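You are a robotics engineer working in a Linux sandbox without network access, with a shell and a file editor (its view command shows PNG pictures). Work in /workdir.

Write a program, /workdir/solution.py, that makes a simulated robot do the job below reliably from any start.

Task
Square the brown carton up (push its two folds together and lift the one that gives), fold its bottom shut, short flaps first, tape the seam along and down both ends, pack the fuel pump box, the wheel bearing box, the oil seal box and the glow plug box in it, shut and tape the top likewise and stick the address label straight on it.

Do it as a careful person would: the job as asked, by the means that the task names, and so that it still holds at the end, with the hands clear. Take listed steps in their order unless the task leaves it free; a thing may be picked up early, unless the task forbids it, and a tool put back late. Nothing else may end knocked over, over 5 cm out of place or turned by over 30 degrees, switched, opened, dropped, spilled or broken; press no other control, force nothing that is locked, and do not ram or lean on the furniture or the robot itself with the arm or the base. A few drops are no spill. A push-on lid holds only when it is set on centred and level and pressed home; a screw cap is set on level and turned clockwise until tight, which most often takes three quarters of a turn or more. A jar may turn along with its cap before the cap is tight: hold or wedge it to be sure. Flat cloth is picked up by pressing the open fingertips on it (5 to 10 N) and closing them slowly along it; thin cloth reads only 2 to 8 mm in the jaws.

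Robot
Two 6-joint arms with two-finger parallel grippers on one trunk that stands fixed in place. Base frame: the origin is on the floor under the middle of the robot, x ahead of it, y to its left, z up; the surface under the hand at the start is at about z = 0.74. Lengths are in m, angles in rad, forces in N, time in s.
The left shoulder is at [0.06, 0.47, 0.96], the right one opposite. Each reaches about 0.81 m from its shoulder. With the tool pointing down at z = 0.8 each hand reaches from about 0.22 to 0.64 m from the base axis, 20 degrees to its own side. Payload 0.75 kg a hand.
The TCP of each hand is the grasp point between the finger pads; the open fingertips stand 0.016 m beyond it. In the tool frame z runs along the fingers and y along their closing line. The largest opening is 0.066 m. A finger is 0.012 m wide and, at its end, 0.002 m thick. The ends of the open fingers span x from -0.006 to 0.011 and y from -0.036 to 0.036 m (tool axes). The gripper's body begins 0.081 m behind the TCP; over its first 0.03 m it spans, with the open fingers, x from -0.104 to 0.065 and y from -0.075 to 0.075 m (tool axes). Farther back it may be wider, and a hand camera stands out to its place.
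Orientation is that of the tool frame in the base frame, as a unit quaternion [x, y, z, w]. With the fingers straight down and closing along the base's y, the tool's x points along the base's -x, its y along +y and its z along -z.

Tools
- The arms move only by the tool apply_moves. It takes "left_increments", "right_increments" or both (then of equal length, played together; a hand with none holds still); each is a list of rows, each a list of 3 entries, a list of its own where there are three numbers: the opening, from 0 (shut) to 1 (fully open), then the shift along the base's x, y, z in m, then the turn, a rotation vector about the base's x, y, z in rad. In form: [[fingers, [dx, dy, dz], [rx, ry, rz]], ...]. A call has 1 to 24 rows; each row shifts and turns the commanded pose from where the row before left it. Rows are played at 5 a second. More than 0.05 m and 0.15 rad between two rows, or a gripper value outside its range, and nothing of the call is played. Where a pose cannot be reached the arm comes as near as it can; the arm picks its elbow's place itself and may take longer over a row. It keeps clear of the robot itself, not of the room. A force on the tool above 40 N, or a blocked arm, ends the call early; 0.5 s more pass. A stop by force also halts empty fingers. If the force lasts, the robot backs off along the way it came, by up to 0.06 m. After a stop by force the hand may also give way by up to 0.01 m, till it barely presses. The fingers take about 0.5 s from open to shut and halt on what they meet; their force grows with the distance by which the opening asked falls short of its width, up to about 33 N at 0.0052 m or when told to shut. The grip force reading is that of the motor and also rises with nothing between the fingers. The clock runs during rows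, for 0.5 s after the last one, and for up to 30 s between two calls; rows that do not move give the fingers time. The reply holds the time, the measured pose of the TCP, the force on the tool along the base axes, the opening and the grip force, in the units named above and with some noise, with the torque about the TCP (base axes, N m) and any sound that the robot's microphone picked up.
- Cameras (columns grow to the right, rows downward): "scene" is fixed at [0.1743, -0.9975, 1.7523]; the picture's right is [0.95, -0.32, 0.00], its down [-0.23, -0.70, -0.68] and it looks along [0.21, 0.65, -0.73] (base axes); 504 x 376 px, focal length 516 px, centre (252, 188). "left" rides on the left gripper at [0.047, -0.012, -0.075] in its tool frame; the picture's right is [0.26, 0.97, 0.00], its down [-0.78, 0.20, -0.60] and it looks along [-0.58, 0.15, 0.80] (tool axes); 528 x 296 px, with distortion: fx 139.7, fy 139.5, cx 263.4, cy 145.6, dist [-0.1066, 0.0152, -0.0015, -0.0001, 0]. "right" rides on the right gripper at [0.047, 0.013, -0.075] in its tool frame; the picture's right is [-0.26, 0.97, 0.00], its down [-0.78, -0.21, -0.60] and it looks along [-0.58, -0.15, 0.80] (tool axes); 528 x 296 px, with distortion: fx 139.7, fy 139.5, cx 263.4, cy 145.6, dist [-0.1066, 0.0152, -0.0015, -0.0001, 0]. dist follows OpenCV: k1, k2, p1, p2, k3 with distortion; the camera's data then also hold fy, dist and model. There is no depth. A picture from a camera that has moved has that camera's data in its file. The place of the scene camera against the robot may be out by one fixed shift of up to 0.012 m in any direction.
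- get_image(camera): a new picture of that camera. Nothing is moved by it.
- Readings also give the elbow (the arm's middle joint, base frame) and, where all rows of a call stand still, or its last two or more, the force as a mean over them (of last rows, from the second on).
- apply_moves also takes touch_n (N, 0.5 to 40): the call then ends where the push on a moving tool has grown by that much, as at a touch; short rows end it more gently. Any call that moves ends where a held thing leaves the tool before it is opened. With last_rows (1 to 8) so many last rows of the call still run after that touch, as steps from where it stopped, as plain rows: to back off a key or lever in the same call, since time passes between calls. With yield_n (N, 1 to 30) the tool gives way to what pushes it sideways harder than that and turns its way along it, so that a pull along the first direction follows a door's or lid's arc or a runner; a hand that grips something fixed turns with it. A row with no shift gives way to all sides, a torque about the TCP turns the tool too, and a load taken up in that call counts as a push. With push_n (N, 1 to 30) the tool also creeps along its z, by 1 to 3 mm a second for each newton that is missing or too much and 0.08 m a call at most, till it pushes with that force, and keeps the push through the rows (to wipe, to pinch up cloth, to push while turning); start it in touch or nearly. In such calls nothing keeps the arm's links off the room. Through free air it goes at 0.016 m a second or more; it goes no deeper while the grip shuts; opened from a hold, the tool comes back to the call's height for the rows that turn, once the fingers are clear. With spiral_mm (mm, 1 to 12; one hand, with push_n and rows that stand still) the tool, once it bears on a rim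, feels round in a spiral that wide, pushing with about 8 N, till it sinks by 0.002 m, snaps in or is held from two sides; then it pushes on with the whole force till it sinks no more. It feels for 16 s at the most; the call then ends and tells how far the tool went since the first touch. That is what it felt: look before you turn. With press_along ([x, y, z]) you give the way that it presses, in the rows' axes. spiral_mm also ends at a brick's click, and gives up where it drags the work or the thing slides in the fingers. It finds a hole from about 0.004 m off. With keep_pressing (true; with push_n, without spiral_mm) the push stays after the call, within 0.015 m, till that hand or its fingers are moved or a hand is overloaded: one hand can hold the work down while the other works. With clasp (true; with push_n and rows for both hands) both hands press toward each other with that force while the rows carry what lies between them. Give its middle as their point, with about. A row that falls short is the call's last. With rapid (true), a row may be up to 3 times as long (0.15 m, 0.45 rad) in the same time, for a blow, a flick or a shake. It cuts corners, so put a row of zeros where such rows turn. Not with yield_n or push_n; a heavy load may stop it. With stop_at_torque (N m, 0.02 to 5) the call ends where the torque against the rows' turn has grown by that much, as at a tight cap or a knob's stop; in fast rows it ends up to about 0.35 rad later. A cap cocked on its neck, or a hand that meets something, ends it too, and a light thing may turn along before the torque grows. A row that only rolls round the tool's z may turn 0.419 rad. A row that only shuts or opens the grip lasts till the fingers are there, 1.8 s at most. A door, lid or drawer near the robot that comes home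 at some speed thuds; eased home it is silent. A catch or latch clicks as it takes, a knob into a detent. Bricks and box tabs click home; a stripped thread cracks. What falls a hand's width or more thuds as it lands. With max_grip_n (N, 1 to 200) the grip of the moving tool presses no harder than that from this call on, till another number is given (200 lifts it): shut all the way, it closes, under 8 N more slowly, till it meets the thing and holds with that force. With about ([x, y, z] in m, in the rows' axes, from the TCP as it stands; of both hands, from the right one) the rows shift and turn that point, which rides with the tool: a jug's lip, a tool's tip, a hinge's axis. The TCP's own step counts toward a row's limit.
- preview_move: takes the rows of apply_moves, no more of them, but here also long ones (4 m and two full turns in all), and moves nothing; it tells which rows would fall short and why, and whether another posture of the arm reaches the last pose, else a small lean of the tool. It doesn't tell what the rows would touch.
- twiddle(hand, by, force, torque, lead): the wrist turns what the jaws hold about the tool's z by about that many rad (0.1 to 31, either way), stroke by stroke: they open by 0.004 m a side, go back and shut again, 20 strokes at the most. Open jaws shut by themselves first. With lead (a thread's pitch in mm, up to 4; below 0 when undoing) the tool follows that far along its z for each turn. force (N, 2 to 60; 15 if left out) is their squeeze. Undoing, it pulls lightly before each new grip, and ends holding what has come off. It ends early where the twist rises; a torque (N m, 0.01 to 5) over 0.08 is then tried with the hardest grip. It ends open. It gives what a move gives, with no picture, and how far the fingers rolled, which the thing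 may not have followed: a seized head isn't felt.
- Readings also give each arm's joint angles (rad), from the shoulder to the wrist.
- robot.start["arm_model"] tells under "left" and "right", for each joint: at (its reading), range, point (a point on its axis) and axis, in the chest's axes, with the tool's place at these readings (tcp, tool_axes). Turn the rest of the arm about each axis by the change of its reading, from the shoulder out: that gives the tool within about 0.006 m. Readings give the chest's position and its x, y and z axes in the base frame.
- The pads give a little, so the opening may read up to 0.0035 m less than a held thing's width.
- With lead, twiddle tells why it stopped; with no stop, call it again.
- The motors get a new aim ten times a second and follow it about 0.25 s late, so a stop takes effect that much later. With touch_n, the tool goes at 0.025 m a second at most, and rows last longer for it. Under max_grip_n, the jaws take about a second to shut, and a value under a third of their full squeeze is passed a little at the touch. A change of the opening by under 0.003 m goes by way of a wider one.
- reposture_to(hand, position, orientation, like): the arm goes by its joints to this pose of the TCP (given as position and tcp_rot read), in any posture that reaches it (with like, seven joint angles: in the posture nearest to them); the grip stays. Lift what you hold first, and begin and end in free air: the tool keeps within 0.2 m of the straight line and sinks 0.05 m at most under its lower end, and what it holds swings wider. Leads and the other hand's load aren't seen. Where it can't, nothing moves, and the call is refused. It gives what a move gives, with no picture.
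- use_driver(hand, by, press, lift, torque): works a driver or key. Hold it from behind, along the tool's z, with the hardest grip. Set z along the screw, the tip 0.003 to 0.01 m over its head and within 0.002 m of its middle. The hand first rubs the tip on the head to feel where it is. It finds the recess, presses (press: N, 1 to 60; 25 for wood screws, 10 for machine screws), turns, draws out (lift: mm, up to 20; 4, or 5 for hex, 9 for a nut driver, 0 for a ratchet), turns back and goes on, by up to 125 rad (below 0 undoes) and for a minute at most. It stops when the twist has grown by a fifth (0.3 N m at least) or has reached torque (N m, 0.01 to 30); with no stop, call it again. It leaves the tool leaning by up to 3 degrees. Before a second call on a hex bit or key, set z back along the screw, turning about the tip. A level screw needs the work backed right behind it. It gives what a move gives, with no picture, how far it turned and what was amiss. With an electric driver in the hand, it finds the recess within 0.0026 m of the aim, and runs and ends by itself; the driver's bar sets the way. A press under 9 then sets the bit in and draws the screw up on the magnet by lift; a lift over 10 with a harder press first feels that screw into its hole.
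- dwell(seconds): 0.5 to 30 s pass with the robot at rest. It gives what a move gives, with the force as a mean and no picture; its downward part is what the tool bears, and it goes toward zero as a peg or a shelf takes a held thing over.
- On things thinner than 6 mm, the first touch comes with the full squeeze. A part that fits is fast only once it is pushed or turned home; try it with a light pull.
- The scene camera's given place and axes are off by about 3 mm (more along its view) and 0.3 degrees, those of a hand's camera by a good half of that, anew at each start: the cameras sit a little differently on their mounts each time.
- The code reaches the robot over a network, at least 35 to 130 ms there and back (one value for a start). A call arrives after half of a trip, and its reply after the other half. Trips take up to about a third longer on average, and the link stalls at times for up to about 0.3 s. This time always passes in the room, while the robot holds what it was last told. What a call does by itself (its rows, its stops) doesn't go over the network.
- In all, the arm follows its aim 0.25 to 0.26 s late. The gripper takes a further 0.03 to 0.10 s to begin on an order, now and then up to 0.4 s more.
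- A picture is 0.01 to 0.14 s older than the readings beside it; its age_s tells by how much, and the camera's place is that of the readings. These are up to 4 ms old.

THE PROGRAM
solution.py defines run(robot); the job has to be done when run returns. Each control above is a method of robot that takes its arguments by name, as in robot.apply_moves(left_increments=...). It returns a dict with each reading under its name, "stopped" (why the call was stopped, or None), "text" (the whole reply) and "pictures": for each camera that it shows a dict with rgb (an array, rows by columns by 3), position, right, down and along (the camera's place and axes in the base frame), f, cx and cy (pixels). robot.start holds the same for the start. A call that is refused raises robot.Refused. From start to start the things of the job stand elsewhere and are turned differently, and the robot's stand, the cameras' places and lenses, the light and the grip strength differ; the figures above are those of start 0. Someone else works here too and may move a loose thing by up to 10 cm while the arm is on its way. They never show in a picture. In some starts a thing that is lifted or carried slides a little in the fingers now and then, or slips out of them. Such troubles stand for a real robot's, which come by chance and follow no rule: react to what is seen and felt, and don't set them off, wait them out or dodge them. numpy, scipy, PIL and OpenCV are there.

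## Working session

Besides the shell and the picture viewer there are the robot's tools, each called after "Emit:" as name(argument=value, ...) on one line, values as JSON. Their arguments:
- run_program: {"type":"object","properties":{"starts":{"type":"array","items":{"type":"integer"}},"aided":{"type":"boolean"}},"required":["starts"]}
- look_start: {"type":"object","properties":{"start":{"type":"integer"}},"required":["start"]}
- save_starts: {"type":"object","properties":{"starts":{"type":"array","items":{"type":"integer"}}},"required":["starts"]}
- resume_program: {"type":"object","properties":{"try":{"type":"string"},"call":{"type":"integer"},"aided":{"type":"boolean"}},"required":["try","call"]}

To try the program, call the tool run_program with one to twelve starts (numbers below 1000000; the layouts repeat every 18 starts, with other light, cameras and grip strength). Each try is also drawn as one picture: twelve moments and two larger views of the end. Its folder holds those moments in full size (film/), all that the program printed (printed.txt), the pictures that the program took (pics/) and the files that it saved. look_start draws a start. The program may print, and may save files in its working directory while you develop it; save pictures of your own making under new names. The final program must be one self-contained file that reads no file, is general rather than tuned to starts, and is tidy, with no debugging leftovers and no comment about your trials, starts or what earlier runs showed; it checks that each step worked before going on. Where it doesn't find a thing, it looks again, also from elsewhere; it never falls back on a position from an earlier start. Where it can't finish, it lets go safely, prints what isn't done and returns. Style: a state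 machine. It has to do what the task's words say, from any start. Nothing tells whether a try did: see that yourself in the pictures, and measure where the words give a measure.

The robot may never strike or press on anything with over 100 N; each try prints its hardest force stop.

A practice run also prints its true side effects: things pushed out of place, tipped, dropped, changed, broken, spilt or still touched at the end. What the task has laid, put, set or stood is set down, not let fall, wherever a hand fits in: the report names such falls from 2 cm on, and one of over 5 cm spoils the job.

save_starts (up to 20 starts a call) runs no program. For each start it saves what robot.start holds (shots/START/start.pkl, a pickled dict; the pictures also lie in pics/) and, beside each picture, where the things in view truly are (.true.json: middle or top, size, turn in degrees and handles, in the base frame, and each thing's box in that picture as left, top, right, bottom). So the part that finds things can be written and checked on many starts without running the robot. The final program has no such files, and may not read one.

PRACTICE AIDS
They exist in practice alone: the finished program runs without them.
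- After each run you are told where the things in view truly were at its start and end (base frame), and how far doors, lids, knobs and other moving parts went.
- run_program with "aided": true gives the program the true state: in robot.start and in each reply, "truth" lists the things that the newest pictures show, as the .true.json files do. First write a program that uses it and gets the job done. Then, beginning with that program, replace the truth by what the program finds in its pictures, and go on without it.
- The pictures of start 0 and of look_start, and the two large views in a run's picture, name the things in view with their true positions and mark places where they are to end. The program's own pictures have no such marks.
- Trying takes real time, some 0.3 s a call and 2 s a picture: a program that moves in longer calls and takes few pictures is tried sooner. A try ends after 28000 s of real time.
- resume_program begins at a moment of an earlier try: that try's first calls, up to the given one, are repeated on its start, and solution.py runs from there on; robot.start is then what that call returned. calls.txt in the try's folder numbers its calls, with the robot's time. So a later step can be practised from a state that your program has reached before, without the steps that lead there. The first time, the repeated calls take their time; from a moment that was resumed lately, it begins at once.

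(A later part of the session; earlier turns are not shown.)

```bash
cd /workdir; ls; ls src dev; wc -l src/*.py dev/*.py; cat src/10_geometry.py src/20_kinematics.py
```

```text
__pycache__
dev
pics
runs
shots
solution.py
src
start0
v
dev:
cam.py
dry.py
e1.py
e2.py
e3.py
e4.py
e5.py
e6.py
e7.py
e8.py
f1.py
f2.py
f3.py
g1.py
g2.py
g3.py
g4.py
g5.py
g6.py
g7.py
harness.py
kin.py
last.sh
layouts.py
lib0.py
lib1.py
mk.sh
mk2.sh
off.py
offl.py
pnp.py
resume.txt
s1.py
s2.py
s3.py
show.sh
tile.py
vis0.py
x1.py
x2.py

src:
10_geometry.py
20_kinematics.py
30_vision.py
40_things.py
50_motion.py
60_job.py
   109 src/10_geometry.py
    81 src/20_kinematics.py
   242 src/30_vision.py
   275 src/40_things.py
   249 src/50_motion.py
    74 src/60_job.py
    28 dev/cam.py
    35 dev/dry.py
    17 dev/e1.py
    19 dev/e2.py
    20 dev/e3.py
    20 dev/e4.py
    18 dev/e5.py
    13 dev/e6.py
    19 dev/e7.py
    24 dev/e8.py
    33 dev/f1.py
    11 dev/f2.py
    17 dev/f3.py
    42 dev/g1.py
    15 dev/g2.py
    21 dev/g3.py
    14 dev/g4.py
    15 dev/g5.py
    37 dev/g6.py
    63 dev/g7.py
    88 dev/harness.py
    44 dev/kin.py
    21 dev/layouts.py
   128 dev/lib0.py
   176 dev/lib1.py
    18 dev/off.py
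    32 dev/offl.py
    46 dev/pnp.py
    35 dev/s1.py
    47 dev/s2.py
    19 dev/s3.py
    18 dev/tile.py
    44 dev/vis0.py
    16 dev/x1.py
    18 dev/x2.py
  2261 total
"""Sets up, packs, tapes and labels a carton with two arms.

The program is a state machine (class Job, at the end). It rests on three layers: a model
of the arms, a fit of simple shapes to the edges in the pictures, and moves that make up
for the arms' sag and friction. Lengths are in m, forces in N, and named angles in degrees.
"""
import re
from functools import lru_cache

import cv2
import numpy as np
from scipy.spatial.transform import Rotation

# ---------------------------------------------------------------- geometry

X, Y, Z = np.eye(3)
FLAT = np.array([1.0, 1.0, 0.0])
rad, deg, norm, inv = np.radians, np.degrees, np.linalg.norm, np.linalg.inv


def vec(*values):
    return np.array(values, float)


def unit(v):
    return np.asarray(v, float) / norm(v)


def wrap(angle, period=360.0):
    return (angle + period / 2) % period - period / 2


def heading(angle):
    return vec(np.cos(rad(angle)), np.sin(rad(angle)), 0)


def azimuth(v):
    return deg(np.arctan2(v[1], v[0]))


def spin(rotvec):
    return cv2.Rodrigues(np.asarray(rotvec, float))[0]


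def rotvec(matrix):
    return Rotation.from_matrix(matrix).as_rotvec()


def yawed(angle):
    return spin(Z * rad(angle))


def pose(place=(0, 0, 0), axes=np.eye(3)):
    matrix = np.eye(4)
    matrix[:3, :3], matrix[:3, 3] = axes, place
    return matrix


def place(frame):
    return frame[:3, 3].copy()


def axes(frame):
    return frame[:3, :3].copy()


def shifted(frame, shift):
    return pose(place(frame) + shift, axes(frame))


def turned(frame, turn, centre):
    """The frame after a turn (a matrix) about a point."""
    return pose(centre + turn @ (place(frame) - centre), turn @ axes(frame))


def apply(frame, points):
    return np.asarray(points, float) @ frame[:3, :3].T + frame[:3, 3]


def difference(start, end):
    """Shift and rotation vector that lead from one frame to another."""
    return place(end) - place(start), rotvec(axes(end) @ axes(start).T)


def between(start, end, step, turn):
    """Evenly spaced frames that lead to the end, the start left out."""
    shift, swing = difference(start, end)
    count = int(np.ceil(max(norm(shift) / step, norm(swing) / turn, 1e-9)))
    return [pose(place(start) + shift * k / count, spin(swing * k / count) @ axes(start))
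            for k in range(1, count + 1)]


def pointing(fingers, closing):
    """Tool axes from the direction of the fingers and, roughly, their closing line."""
    z = unit(fingers)
    y = unit(closing - z * (closing @ z))
    return np.column_stack([np.cross(y, z), y, z])


def leaning(toward, tilt, roll=0.0):
    """Tool axes with the fingers swung out of the vertical toward an azimuth."""
    return yawed(toward) @ spin(-Y * rad(tilt)) @ np.diag([-1.0, 1, -1]) @ yawed(roll)


def facing(tool, camera_side):
    """The same grip, rolled by half a turn if that brings the camera to the given side."""
    return tool if tool[:, 0] @ camera_side > 0 else tool @ yawed(180)


# ---------------------------------------------------------------- the arms' model

SIDES = {"left": -1.0, "right": 1.0}
SHOULDERS = {"left": vec(0.06, 0.47, 0.96), "right": vec(0.06, -0.47, 0.96)}
UPPER_ARM, CRANK, FOREARM, HAND = np.hypot(0.3, 0.06), np.arctan2(0.06, 0.3), 0.3, 0.2
LIMITS = np.array([[-3.054, -1.815, 0.035, -3.054, -1.832, -3.054],
                   [3.054, 1.221, 3.106, 3.054, 2.199, 3.054]])
OPENING, FINGERTIP = 0.066, 0.016


def chain(side, q):
    """The tool's frame, with a point on each joint's axis and that axis."""
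    sign, frame, points, lines = SIDES[side], np.eye(3), [SHOULDERS[side]] * 2, []
    for joint, line in enumerate((Z * sign, Y, Y, Z * sign, Y, Z * sign)):
        lines.append(frame @ line)
        frame = frame @ spin(line * q[joint])
        if joint == 1:
            points.append(points[0] + frame @ vec(0.06, 0, 0.3))
        elif joint == 2:
            points += [points[2] + frame[:, 2] * FOREARM] * 3
    return pose(points[3] + frame[:, 2] * HAND, frame), np.array(points), np.array(lines)


def forward(side, q):
    return chain(side, q)[0]


def postures(side, tool):
    """The joint angles that give a tool frame, limits aside: none, or one for each wrist."""
    sign, wrist = SIDES[side], place(tool) - tool[:3, 2] * HAND - SHOULDERS[side]
    cosine = (wrist @ wrist - UPPER_ARM ** 2 - FOREARM ** 2) / (2 * UPPER_ARM * FOREARM)
    if abs(cosine) > 1:
        return []
    swing, bend = np.arctan2(wrist[1], wrist[0]), np.arccos(cosine)
    lean = (np.arctan2(norm(wrist[:2]), wrist[2])
            - np.arctan2(FOREARM * np.sin(bend), UPPER_ARM + FOREARM * cosine))
    m = (spin(Z * swing) @ spin(Y * (lean + bend))).T @ axes(tool)
    return [vec(sign * swing, lean - CRANK, bend + CRANK, sign * np.arctan2(k * m[1, 2], k * m[0, 2]),
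                k * np.arccos(np.clip(m[2, 2], -1, 1)), sign * np.arctan2(k * m[2, 1], -k * m[2, 0]))
            for k in (1, -1)]


def posture_near(side, tool, q):
    found = [q + wrap(other - q, 2 * np.pi) for other in postures(side, tool)]
    return min(found, key=lambda other: np.abs(other - q).sum(), default=None)


def leeway(q):
    """How far a posture is from the joint limits and from a straight wrist or elbow."""
    return min((q - LIMITS[0]).min(), (LIMITS[1] - q).min(), abs(q[4]), q[2] - CRANK)


def leeway_along(side, q, frames):
    """The least leeway on straight moves through the frames; below 0 where they fail."""
    least, last = leeway(q), forward(side, q)
    for frame in frames:
        for step in between(last, frame, 0.03, 0.1):
            q = posture_near(side, step, q)
            if q is None or least < 0:
                return -1.0
            least = min(least, leeway(q))
        last = frame
    return least


def body(side, q, width):
    """Balls (x, y, z, radius) that cover the arm and its hand."""
    tool, points, _ = chain(side, q)
    balls = [(0, y, -0.096, 0.03) for y in np.linspace(-0.055, 0.055, 5)]
    balls += [(0.05, 0, -0.085, 0.025), (-0.045, 0, -0.12, 0.028), (-0.085, 0, -0.125, 0.033),
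              (0, 0, -0.14, 0.038), (0, 0, -0.2, 0.045)]
    balls += [(k * 0.014, j * (width / 2 + 0.022), -0.07, 0.016) for k in (1, -1) for j in (1, -1)]
    for z, radius in ((0.011, 0.005), (0.002, 0.007), (-0.01, 0.009), (-0.025, 0.012),
                      (-0.043, 0.016), (-0.065, 0.02)):
        balls += [(0, k * (width / 2 + radius * 0.8), z, radius) for k in (1, -1)]
    balls = np.array(balls)
    balls[:, :3] = apply(tool, balls[:, :3])
    links = np.vstack([np.linspace(points[1], points[2], 8), np.linspace(points[2], points[3], 8)])
    return np.vstack([np.column_stack([links, np.full(len(links), 0.04)]), balls])
```

```bash
cd /workdir; cat src/50_motion.py src/60_job.py
```

```text
# ---------------------------------------------------------------- moving

STIFFNESS = vec(115, 240, 240, 75, 150, 30)          # N m / rad
FRICTION = rad(vec(0.27, 0.62, 0.45, 0.22, 0.25, 0.25))
UNBORNE = (4.9, 4.0, 3.0)                            # weight that sags elbow, wrist and tool
STAND = (pose((-0.1, 0, 0.6)), vec(0.56, 1.4, 0.47))


class Trouble(Exception):
    """A step did not work."""


class Arm:
    """One arm, in true coordinates: its readings corrected by the calibration."""

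    def __init__(self, rig, side):
        self.rig, self.side = rig, side
        self.offsets = Unknown(np.zeros(6), rad(vec(1.2, 0.6, 0.6, 2.5, 1.8, 1.8)))
        self.trend, self.trim = np.zeros(6), np.zeros(6)
        self.grip = 1.0
        self.cargo = np.zeros((0, 4))                # balls that cover what is held, tool axes
        self.loads = {}                              # name: (force on the hand, point in tool axes)

    def read(self, reply):
        self.read_q = np.delete(reply[self.side + "_joint angles"], 2)
        self.width = reply[self.side + "_gripper_width"]
        self.force = np.array(reply[self.side + "_contact_force"])

    def rest(self):
        """Takes the place where the arm is as its aim."""
        self.aim_q, self.command = self.q, forward(self.side, self.read_q)

    @property
    def q(self):
        return self.read_q + self.offsets.x

    @property
    def frame(self):
        return forward(self.side, self.q)

    @property
    def aim(self):
        return forward(self.side, self.aim_q)

    def balls(self, q):
        held = np.column_stack([apply(forward(self.side, q), self.cargo[:, :3]), self.cargo[:, 3]])
        return np.vstack([body(self.side, q, self.width), held])

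    def order(self, q):
        """The command under which the soft joints come to rest at these angles."""
        self.trend = np.clip(self.trend + (q - self.aim_q) / rad(0.25), -1, 1)
        self.aim_q = q
        tool, points, lines = chain(self.side, q)
        forces = [(-Z * weight, point, joints)
                  for weight, point, joints in zip(UNBORNE, (points[2], points[3], place(tool)), (2, 3, 6))]
        forces += [(force, apply(tool, point), 6) for force, point in self.loads.values()]
        torque = sum((lines * np.cross(point - points, force)).sum(1) * (np.arange(6) < joints)
                     for force, point, joints in forces)
        return forward(self.side, q - self.offsets.x - torque / STIFFNESS + FRICTION * self.trend + self.trim)

    def move(self, *frames, speed=0.1):
        self.rig.move({self: frames}, speed)

    def shift(self, shift, speed=0.1):
        self.move(shifted(self.aim, shift), speed=speed)

    def fingers(self, opening):
        self.grip = opening
        self.rig.play({self: [self.aim_q] * 2})

    def settle(self, tolerance=0.0012):
        """In free air: trims the command till the arm is where it is meant to be."""
        for _ in range(4):
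            shift, swing = difference(self.frame, self.aim)
            if norm(shift) < tolerance and norm(swing) < 0.015:
                return
            error = self.aim_q - self.q
            self.trend = np.where(error * self.trend < -rad(0.12), -self.trend * 0.6, self.trend)
            self.trim += np.clip(0.85 * error, -0.02, 0.02)
            self.rig.play({self: [self.aim_q]})

    def feel(self, direction, limit, force=4.0, step=0.003):
        """Steps on till something pushes back; tells whether it did."""
        self.shift(direction * step)
        free = min(-self.force @ direction, 3.0)
        for _ in range(int(limit / step)):
            if -self.force @ direction > free + force:
                return True
            self.shift(direction * step)
        return False

    def press(self, force, point=Z * FINGERTIP):
        """From now on the hand pushes with this force where it is aimed."""
        before = self.loads.get("press", (np.zeros(3),))[0]
        frames = []
        for push in np.linspace(before, -np.asarray(force, float), 4)[1:]:
            self.loads["press"] = (push, point)
            frames.append(self.order(self.aim_q))
        self.rig.send({self: frames})

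    def posture_for(self, frames):
        """The best posture in which to begin straight moves through the frames, and its merit."""
        def merit(q):
            flip = q[4] * self.aim_q[4] < 0
            room = leeway_along(self.side, q, frames[1:])
            return room if room < 0.03 else 1 + min(room, 0.3) - 0.01 * np.abs(q - self.aim_q).sum() - 0.05 * flip

        return max(((q, merit(q)) for q in postures(self.side, frames[0])), key=lambda c: c[1], default=(None, -1))

    def choose(self, plans):
        """Of several lists of frames, the one that suits the arm best."""
        return max(plans, key=lambda frames: self.posture_for(frames)[1])

    def travel(self, *frames):
        """Goes round all obstacles to the first frame, ready to pass through the others."""
        goal, merit = self.posture_for(frames)
        if merit < 0.03:
            raise Trouble(f"the {self.side} arm does not reach {place(frames[0]).round(2)}")
        self.trim[:] = 0
        for q in self.route(self.aim_q, goal):
            if q[4] * self.aim_q[4] > 0 and min(abs(q[4]), abs(self.aim_q[4])) > 0.12:
                shift = norm(place(forward(self.side, q)) - place(self.aim))
                count = int(max(shift / 0.035, np.abs(q - self.aim_q).max() / 0.11)) + 2
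                self.rig.play({self: np.linspace(self.aim_q, q, count)[1:]})
            else:
                for part in np.linspace(self.aim_q, q, int(np.abs(q - self.aim_q).max() / 1.2) + 2)[1:]:
                    self.reposture(part)

    def reposture(self, q):
        self.command = self.order(q)
        try:
            self.rig.read(self.rig.robot.reposture_to(
                hand=self.side, position=place(self.command).tolist(),
                orientation=Rotation.from_matrix(axes(self.command)).as_quat().tolist(),
                like=np.insert(q - self.offsets.x, 2, 0).tolist()))
        except self.rig.robot.Refused as refusal:
            self.rest()
            raise Trouble(f"the {self.side} arm cannot change its posture: {refusal}") from refusal

    def surroundings(self):
        """A function that gives, for a posture, the gap round each ball of the arm."""
        blocks = [STAND] + self.rig.obstacles()
        views, halves = np.array([inv(b[0]) for b in blocks]), np.array([b[1] / 2 for b in blocks])
        other = self.rig.left if self is self.rig.right else self.rig.right
        theirs = other.balls(other.q)

        def gaps(q):
            balls = self.balls(q)
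            over = np.abs(np.einsum("bij,nj->nbi", views[:, :3, :3], balls[:, :3]) + views[:, :3, 3]) - halves
            things = (norm(np.maximum(over, 0), axis=2) + np.minimum(over.max(2), 0)).min(1)
            arm = (norm(balls[:, None, :3] - theirs[:, :3], axis=2) - theirs[:, 3]).min(1) - 0.01
            return np.minimum(np.minimum(things, arm), balls[:, 2] - BENCH) - balls[:, 3], balls[:, :3]

        return gaps

    def route(self, start, goal):
        """Postures between which straight moves of the joints keep clear of everything."""
        gaps = self.surroundings()
        ends = [gaps(start), gaps(goal)]

        def clear(q):
            gap, places = gaps(q)
            needed = np.min([np.minimum(g.min() + 0.2 * norm(places - p, axis=1), g + 0.02) for g, p in ends], 0)
            return (gap > np.minimum(needed, 0.035) - 0.004).all()

        def joined(a, b):
            line = np.linspace(a, b, int((np.abs(b - a) * vec(50, 50, 40, 15, 20, 12)).max()) + 3)
            return all(clear(q) for q in line[np.argsort(np.arange(len(line)) % 6, kind="stable")])

        def length(*path):
            return norm(np.diff(path, axis=0) * vec(3, 3, 2, 1, 1, 0.6), axis=1).sum()

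        if joined(start, goal):
            return [goal]
        random, pools = np.random.default_rng(0), ([start], [goal])
        for spread in (0.15, 0.25, 0.35, 0.5, 0.7, 0.9):
            for pool, a, b in zip(pools, (start, goal), (goal, start)):
                for _ in range(40):
                    q = a + (b - a) * random.random() ** 2 * 0.7
                    q += (random.normal(size=6) * vec(0.7, 0.7, 0.7, 1, 1, 1) - vec(0, 0.6, 0.3, 0, 0, 0)) * spread
                    if leeway(q) > 0.13 and q[4] * a[4] > 0 and joined(a, q):
                        pool.append(q)
            pairs = sorted(((a, b) for a in pools[0] for b in pools[1]), key=lambda p: length(start, *p, goal))
            for a, b in pairs[:150]:
                if joined(a, b):
                    return [q for q in (a, b) if q is not start and q is not goal] + [goal]
        raise Trouble(f"no free way for the {self.side} arm")


class Rig:
    """The robot: two arms and three cameras."""

    def __init__(self, robot, obstacles):
        self.robot, self.obstacles = robot, obstacles
        self.left, self.right = self.arms = Arm(self, "left"), Arm(self, "right")
        self.mounts = {"scene": Unknown(np.zeros(6), vec(0.007, 0.007, 0.008, 0.005, 0.005, 0.005)),
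                       "left": Unknown(np.zeros(6), vec(0.0012, 0.0012, 0.002, 0.003, 0.003, 0.003)),
                       "right": Unknown(np.zeros(6), vec(0.0012, 0.0012, 0.002, 0.003, 0.003, 0.003))}
        self.sounds = []
        self.read(robot.start)
        for arm in self.arms:
            arm.rest()

    def read(self, reply):
        for arm in self.arms:
            arm.read(reply)
        self.sounds += re.findall(r"\w+", " ".join(re.findall(r"heard: (.*)", reply["text"])))

    def shot(self, camera, picture=None):
        picture = picture or self.robot.get_image(camera=camera)["pictures"][camera]
        balls = np.vstack([body(arm.side, arm.q, arm.width) for arm in self.arms])
        return Shot(picture, self.mounts[camera], balls, getattr(self, camera, None))

    def move(self, paths, speed=0.1):
        """Straight moves through frames; the hands pass their frames in step."""
        joints = {arm: [arm.aim_q] for arm in paths}
        for frames in zip(*paths.values()):
            lasts = [forward(arm.side, joints[arm][-1]) for arm in paths]
            count = max(len(between(a, b, speed / 5, min(speed, 0.12))) for a, b in zip(lasts, frames))
            for arm, last, frame in zip(paths, lasts, frames):
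                shift, swing = difference(last, frame)
                for share in np.arange(1, count + 1) / count:
                    step = pose(place(last) + shift * share, spin(swing * share) @ axes(last))
                    q = posture_near(arm.side, step, joints[arm][-1])
                    if q is None or (q < LIMITS[0]).any() or (q > LIMITS[1]).any():
                        raise Trouble(f"the {arm.side} arm does not reach {place(step).round(2)}")
                    joints[arm].append(q)
        self.play({arm: line[1:] for arm, line in joints.items()})

    def play(self, joints):
        self.send({arm: [arm.order(q) for q in line] for arm, line in joints.items()})

    def send(self, commands):
        rows = {arm.side + "_increments": [] for arm in commands}
        for frames in zip(*commands.values()):
            steps = [difference(arm.command, frame) for arm, frame in zip(commands, frames)]
            count = int(max(max(norm(shift) / 0.049, norm(swing) / 0.148) for shift, swing in steps)) + 1
            for arm, frame, (shift, swing), line in zip(commands, frames, steps, rows.values()):
                line += [[float(arm.grip), (shift / count).tolist(), (swing / count).tolist()]] * count
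                arm.command = frame
        for first in range(0, len(line), 24):
            reply = self.robot.apply_moves(**{name: line[first:first + 24] for name, line in rows.items()})
            self.read(reply)
            if reply["stopped"] or "out of reach" in reply["text"]:
                for arm in commands:
                    arm.rest()
                raise Trouble(f"a move was cut short: {reply['stopped'] or 'out of reach'}")


# ---------------------------------------------------------------- the job

def tip_at(point, tool):
    """The frame that has the middle of the fingertips at a point."""
    return pose(point - tool[:, 2] * FINGERTIP, tool)


def lower_tip_at(point, tool, opening):
    """The frame that has the lower one of the open fingertips at a point."""
    return tip_at(point + tool[:, 1] * np.sign(tool[2, 1]) * opening * OPENING / 2, tool)


SURVEY = {"right": [((0.38, -0.50, 0.98), (0, 0, 0)), ((0.44, -0.42, 0.93), (-40, 15, 0))],
          "left": [((0.38, 0.16, 0.98), (0, 0, 0)), ((0.30, 0.22, 0.92), (-20, 30, 0)),
                   ((0.38, 0.02, 0.94), (-60, 40, 0)), ((0.36, 0.0, 1.0), (-70, 45, -90)),
                   ((0.40, 0.08, 0.92), (-90, 0, 0))],
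          "right again": [((0.40, -0.22, 1.02), (0, 0, 0)), ((0.38, -0.04, 0.93), (30, 10, 0)),
                          ((0.34, -0.14, 0.94), (60, 45, 0)), ((0.42, -0.28, 0.98), (150, 15, 0)),
                          ((0.30, -0.32, 0.94), (20, 35, 0))]}
UNSEEN = [(pose((0.5, 0, 0.77)), vec(0.7, 1.6, 0.1)), (pose((0.72, -0.2, 0.87)), vec(0.3, 0.8, 0.28))]


class Job:
    """The state machine. Each state is a method that does a step, checks it and names the next."""

    def __init__(self, robot):
        self.rig = Rig(robot, self.obstacles)
        self.left, self.right = self.rig.arms
        self.flat, self.gun, self.leaflet = FlatCarton("brown carton"), Gun("tape gun"), Leaflet("leaflet")
        self.feeder, self.boxes = Feeder("address label"), [Box(name) for name in BOXES]
        self.things = [self.flat, self.gun, self.leaflet, self.feeder, *self.boxes]
        self.carton, self.in_hand = None, set()

    def standing(self):
        """Everything that stands about and is not in a hand."""
        things = [thing for thing in self.things if thing.found] + [self.carton] * bool(self.carton)
        return [thing for thing in things if thing not in self.in_hand]

    def obstacles(self):
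        return [block for thing in self.standing() for block in thing.blocks()] or UNSEEN

    def park(self, arm):
        """Takes an arm aside, to where it least hides the middle of the bench from the scene camera."""
        def hiding(frame):
            q, merit = arm.posture_for([frame])
            balls = body(arm.side, q, OPENING) if merit > 1 else np.array([[*self.eye, 1.0]])
            lines = np.linspace(self.eye, np.column_stack([patch(0.3, 0.5, (0.42, -0.1)), np.full(16, 0.82)]), 40)
            return (norm(lines[:, :, None] - balls[:, :3], axis=3) < balls[:, 3] + 0.02).any((0, 2)).sum()

        side = -SIDES[arm.side]
        places = [(0.36, 0.27, 1.03), (0.33, 0.45, 1.03), (0.3, 0.62, 1.03), (0.45, 0.35, 1.08)]
        frames = [pose((x, y * side, z), leaning(azimuth(vec(x, y * side, 0) - SHOULDERS[arm.side]), 10))
                  for x, y, z in places]
        arm.travel(min(frames, key=hiding))

    def survey(self):
        rig, start = self.rig, self.rig.robot.start["pictures"]
        self.eye = np.array(start["scene"]["position"])
        shots = [rig.shot("scene", start["scene"])]
        for name, views in SURVEY.items():
            arm = getattr(self, name.split()[0])
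            arm.reposture(arm.aim_q)
            for where, how in views:
                arm.travel(pose(where, leaning(*how)))
                shots.append(rig.shot(arm.side))
            if name != "right":
                self.park(arm)
        shots.append(rig.shot("scene"))
        calibrate(rig, self.things, shots)
        for arm in rig.arms:
            arm.aim_q = arm.q
        return "square_up"
```

```bash
cd /workdir; cat src/30_vision.py
```

```text
# ---------------------------------------------------------------- fitting shapes to pictures

class Unknown:
    """Numbers to be estimated, with what is believed of them beforehand."""

    def __init__(self, value, spread=0.0):
        self.x = np.array(value, float)
        self.believe(spread)

    def believe(self, spread):
        self.mean, self.spread = self.x.copy(), np.broadcast_to(spread, self.x.shape).astype(float)


@lru_cache
def pixel_rays(lens, width, height):
    """Unit rays, in the camera's axes, of every second pixel."""
    fx, fy, cx, cy, k1, k2 = lens[:6]
    x, y = np.meshgrid((np.arange(0, width, 2) + 0.5 - cx) / fx, (np.arange(0, height, 2) + 0.5 - cy) / fy)
    true, seen = np.linspace(0, 3, 300), np.hypot(x, y) + 1e-9
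    scale = np.interp(seen, true * (1 + k1 * true ** 2 + k2 * true ** 4), true) / seen
    rays = np.dstack([x * scale, y * scale, np.ones_like(x)])
    return (rays / norm(rays, axis=2, keepdims=True)).astype(np.float32)


class Shot:
    """One picture. Its camera's frame follows the calibration."""

    def __init__(self, picture, mount, balls, arm=None):
        self.rgb = np.asarray(picture["rgb"], np.uint8)
        self.size = vec(*self.rgb.shape[1::-1])
        self.given = pose(picture["position"], np.column_stack([picture[k] for k in ("right", "down", "along")]))
        self.lens = (picture["f"], picture.get("fy", picture["f"]), picture["cx"], picture["cy"],
                     *picture.get("dist", [0] * 5)[:4])
        self.mount, self.side = mount, arm and arm.side
        self.unknowns = [mount]
        if arm:
            self.q, self.offsets, self.play = arm.read_q, arm.offsets, Unknown(np.zeros(6), JOINT_PLAY)
            self.given = inv(forward(arm.side, self.q)) @ self.given
            self.unknowns += [self.offsets, self.play]
        image = self.rgb.astype(np.float32)
        self.smooth = cv2.GaussianBlur(image, (0, 0), 0.6)
        self.level = cv2.GaussianBlur(image.mean(2), (0, 0), 2.5) + 25
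        self.hsv = cv2.cvtColor(self.smooth / 255, cv2.COLOR_RGB2HSV)
        self.robot = self.robot_depth(balls)

    def frame(self):
        frame = self.given @ pose(self.mount.x[:3], spin(self.mount.x[3:]))
        return forward(self.side, self.q + self.offsets.x + self.play.x) @ frame if self.side else frame

    def pixels(self, local):
        """Pixels of points that are given in the camera's axes."""
        fx, fy, cx, cy, k1, k2, p1, p2 = self.lens
        depth = np.maximum(local[..., 2], 1e-4)
        x, y = local[..., 0] / depth, local[..., 1] / depth
        r2 = np.minimum(x * x + y * y, 30)
        gain = 1 + k1 * r2 + k2 * r2 * r2
        return np.stack([(x * gain + 2 * p1 * x * y + p2 * (r2 + 2 * x * x)) * fx + cx,
                         (y * gain + 2 * p2 * x * y + p1 * (r2 + 2 * y * y)) * fy + cy], -1)

    def project(self, points):
        return self.pixels(apply(inv(self.frame()), points))

    @staticmethod
    def sample(image, pixels):
        grid = np.asarray(pixels, np.float32).reshape(-1, pixels.shape[-2], 2)
        values = cv2.remap(image, grid, None, cv2.INTER_LINEAR, borderMode=cv2.BORDER_REPLICATE)
        return values.reshape(pixels.shape[:-1] + image.shape[2:])

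    def robot_depth(self, balls):
        """For each pixel, how far away the robot is if that is what it shows."""
        rays = pixel_rays(self.lens, *self.size)
        depth = np.full(rays.shape[:2], 9.0, np.float32)
        for centre, radius in zip(apply(inv(self.frame()), balls[:, :3]), balls[:, 3]):
            distance = norm(centre)
            if distance > radius * 1.05:
                cone = min(np.arcsin(radius / distance) * 1.5 + 0.03, 1.5)
                hit = rays @ (centre / distance).astype(np.float32) > np.cos(cone)
                depth[hit] = np.minimum(depth[hit], distance)
        depth = cv2.resize(depth, self.rgb.shape[1::-1], interpolation=cv2.INTER_NEAREST)
        colourful = np.ptp(self.smooth, axis=2) > 24
        grey = ((self.hsv[..., 2] < 0.45) & ~colourful).astype(np.uint8)
        grey = cv2.dilate(cv2.morphologyEx(grey, cv2.MORPH_OPEN, np.ones((3, 3))), np.ones((7, 7)))
        return np.where(grey > 0, depth, np.float32(9))

    def shows(self, local, pixels):
        """Whether points lie in the picture and in front of the robot."""
        inside = (pixels > 2).all(-1) & (pixels < self.size - 3).all(-1) & (local[..., 2] > 0.015)
        return inside & (self.sample(self.robot, pixels) > norm(local, axis=-1))

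    def colour(self, name):
        """From 0 to 1, how well each pixel matches a named colour."""
        match = 1.0
        for channel, (low, high, soft) in enumerate(COLOURS[name]):
            off = self.hsv[..., channel] - (low + high) / 2
            off = wrap(off) if channel == 0 else off
            match = match * np.clip(((high - low) / 2 - np.abs(off)) / soft + 0.5, 0, 1)
        return match.astype(np.float32)

    def look_at(self, image, points):
        """An image's values at points of the room, and which of the points can be seen."""
        local = apply(inv(self.frame()), points)
        pixels = self.pixels(local)
        return self.sample(image, pixels), self.shows(local, pixels)


JOINT_PLAY = rad(vec(0.12, 0.1, 0.12, 0.3, 0.3, 0.25))
ANY_HUE = (-400, 400, 1)
COLOURS = {"red": ((-15, 12, 5), (0.33, 2, 0.15), (0.2, 2, 0.1)),
           "orange": ((20, 40, 4), (0.72, 2, 0.08), (0.45, 2, 0.15)),
           "yellow": ((42, 65, 5), (0.4, 2, 0.15), (0.4, 2, 0.15)),
           "green": ((90, 170, 15), (0.25, 2, 0.12), (0.12, 2, 0.08)),
           "blue": ((200, 245, 10), (0.38, 2, 0.15), (0.18, 2, 0.1)),
           "tan": ((28, 46, 4), (0.2, 0.68, 0.08), (0.5, 2, 0.2)),
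           "brown": ((12, 46, 5), (0.3, 0.85, 0.1), (0.15, 2, 0.1)),
           "white": (ANY_HUE, (-1, 0.2, 0.08), (0.6, 2, 0.15)),
           "dark": (ANY_HUE, (-1, 2, 0.1), (-1, 0.33, 0.12))}


def hidden(eye, points, faces):
    """Which points lie behind one of the faces (each a corner and two sides)."""
    corner, a, b = faces[:, 0], faces[:, 1], faces[:, 2]
    normal, rays = np.cross(a, b), points - eye
    depth = ((corner - eye) * normal).sum(1) / (rays @ normal.T + 1e-15)
    behind = (depth > 0) & (depth < 1 - 0.004 / norm(rays, axis=1, keepdims=True))
    for dual in (np.cross(b, normal), np.cross(normal, a)):
        dual = dual / (normal * normal).sum(1, keepdims=True)
        share = ((eye - corner) * dual).sum(1) + depth * (rays @ dual.T)
        behind &= (share > 0) & (share < 1)
    return behind.any(1)


def slopes(function, unknowns, free):
    """The derivatives of a function by all free numbers; it depends on the given unknowns only."""
    value = function()
    result = np.zeros((len(free),) + value.shape)
    for row, (unknown, index) in enumerate(free):
        if unknown in unknowns:
            unknown.x[index] += 1e-5
            result[row] = (function() - value) / 1e-5
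            unknown.x[index] -= 1e-5
    return value, result


class Evidence:
    """The contrast across each visible piece of edge, and how the free numbers move that piece.

    Steps of the free numbers are counted in units of their spread."""
    PITCH = 0.5

    def __init__(self, things, shots, unknowns, reach, others=()):
        self.free = [(u, i) for u in unknowns for i in np.flatnonzero(u.spread)]
        self.spread = vec(*[u.spread[i] for u, i in self.free])
        self.start = vec(*[u.x[i] - u.mean[i] for u, i in self.free]) / self.spread
        self.offsets = np.arange(-reach, reach + 0.01, self.PITCH)
        shapes = [slopes(thing.edges, [thing], self.free) for thing in things]
        edges, motion = np.concatenate([s[0] for s in shapes]), np.concatenate([s[1] for s in shapes], 1)
        faces = np.concatenate([thing.faces() for thing in (*things, *others)])
        parts = [self.measure(shot, edges, motion, faces) for shot in shots]
        self.shot = np.repeat(np.arange(len(shots)), [len(part[0]) for part in parts])
        self.edge, self.pixels, self.slope, self.contrast = (np.concatenate(p) for p in zip(*parts))
        self.slope *= self.spread

    def measure(self, shot, edges, motion, faces):
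        view, swing = slopes(lambda: inv(shot.frame()), shot.unknowns, self.free)
        share = np.linspace(0, 1, 61)[1::2]
        points = edges[:, None, 0] + share[:, None] * (edges[:, None, 1] - edges[:, None, 0])
        local = apply(view, points)
        pixels = shot.pixels(local)
        run = np.cumsum(norm(np.gradient(pixels, axis=1), axis=2), 1) / 3.5 + 0.5
        edge, at = np.nonzero((np.diff(np.floor(run), axis=1, prepend=0) > 0) & shot.shows(local, pixels))
        seen = ~hidden(place(shot.frame()), points[edge, at], faces)
        edge, at = edge[seen], at[seen]
        points, local, pixels = points[edge, at], local[edge, at], pixels[edge, at]
        if not len(edge):
            return edge, pixels, np.zeros((0, len(self.free))), np.zeros((0, len(self.offsets)))
        lens = np.stack([shot.pixels(local + d * 1e-5) - pixels for d in (X, Y, Z)], -1) / 1e-5
        along = np.einsum("nij,nj->ni", lens, (edges[edge, 1] - edges[edge, 0]) @ axes(view).T)
        along /= norm(along, axis=1, keepdims=True) + 1e-12
        across = along[:, ::-1] * [-1, 1]
        weight = share[at, None]
        moves = (motion[:, edge, 0] * (1 - weight) + motion[:, edge, 1] * weight) @ axes(view).T
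        moves += np.einsum("fij,nj->fni", swing[:, :3, :3], points) + swing[:, None, :3, 3]
        slope = np.einsum("ni,nij,fnj->nf", across, lens, moves, optimize=True)
        steps = np.arange(self.offsets[0] - 1, self.offsets[-1] + 1.01, self.PITCH)
        line = pixels[:, None] + across[:, None] * steps[:, None]
        profile = sum(shot.sample(shot.smooth, line + along[:, None] * k) for k in (-3, -1, 1, 3)) / 4
        change, line = profile[:, 4:] - profile[:, :-4], line[:, 2:-2]
        tint = change - change.mean(2, keepdims=True)
        contrast = (norm(change, axis=2) + 2 * norm(tint, axis=2)) / shot.sample(shot.level, line)
        around = cv2.blur(contrast, (15, 1), borderType=cv2.BORDER_REFLECT)
        contrast = contrast ** 2 / (contrast ** 2 + (0.08 + 1.2 * around) ** 2)
        return edge, pixels, slope, np.where(shot.shows(local[:, None], line), contrast, 0.2)

    def score(self, steps, contrast):
        index = np.rint(steps @ self.slope.T / self.PITCH).astype(int) + len(self.offsets) // 2
        values = contrast[np.arange(len(contrast)), np.clip(index, 0, len(self.offsets) - 1)]
        return values.sum(1) - 1.5 * ((self.start + steps) ** 2).sum(1)

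    def search(self, width):
        """The best step that a random search finds."""
        random, count = np.random.default_rng(0), len(self.free)
        contrast = cv2.GaussianBlur(cv2.dilate(self.contrast, np.ones((1, 3))), (7, 1), 1.5)
        contrast[:, [0, -1]] = 0.15
        steps = random.normal(size=(3000, count)) * width * random.random((3000, 1)) ** 0.5
        steps[0] = 0
        for _ in range(14):
            best = steps[np.argsort(-self.score(steps, contrast))[:25]]
            noise = random.normal(size=(600, count)) * width * 0.05 ** random.random((600, 1))
            noise *= random.random((600, count)) < random.uniform(0.1, 0.8, (600, 1))
            steps = np.vstack([best, np.repeat(best, 24, 0) + noise])
        return best[0]

    def polish(self, step):
        """The step that lays the edges on the nearest ridges of contrast."""
        ridges = self.contrast ** 4
        for blur in np.geomspace(1.5, 0.7, 10):
            near = ridges * np.exp(-0.5 * ((self.offsets - (self.slope @ step)[:, None]) / blur) ** 2)
            total = near.sum(1) + 1e-9
            weighted = self.slope.T * (0.5 * total / (total + 0.1))
            step = np.linalg.solve(weighted @ self.slope + np.eye(len(step)),
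                                   weighted @ (near @ self.offsets / total) - self.start)
        return step

    def take(self, step):
        for (unknown, index), change in zip(self.free, step * self.spread):
            unknown.x[index] += change

    def support(self):
        """For each piece of edge, the contrast right at it."""
        return self.contrast[:, np.abs(self.offsets) < 0.9].max(1)


def fit(things, shots, unknowns, reaches=(16, 8), others=()):
    """Adjusts the unknowns till the things' edges lie on those in the pictures."""
    for stage, reach in enumerate((*reaches, 5)):
        evidence = Evidence(things, shots, unknowns, reach, others)
        if len(evidence.edge):
            step = evidence.search(0.4 ** stage) if stage < len(reaches) else np.zeros(len(evidence.free))
            evidence.take(evidence.polish(step))
    return Evidence(things, shots, [], 5, others)
```

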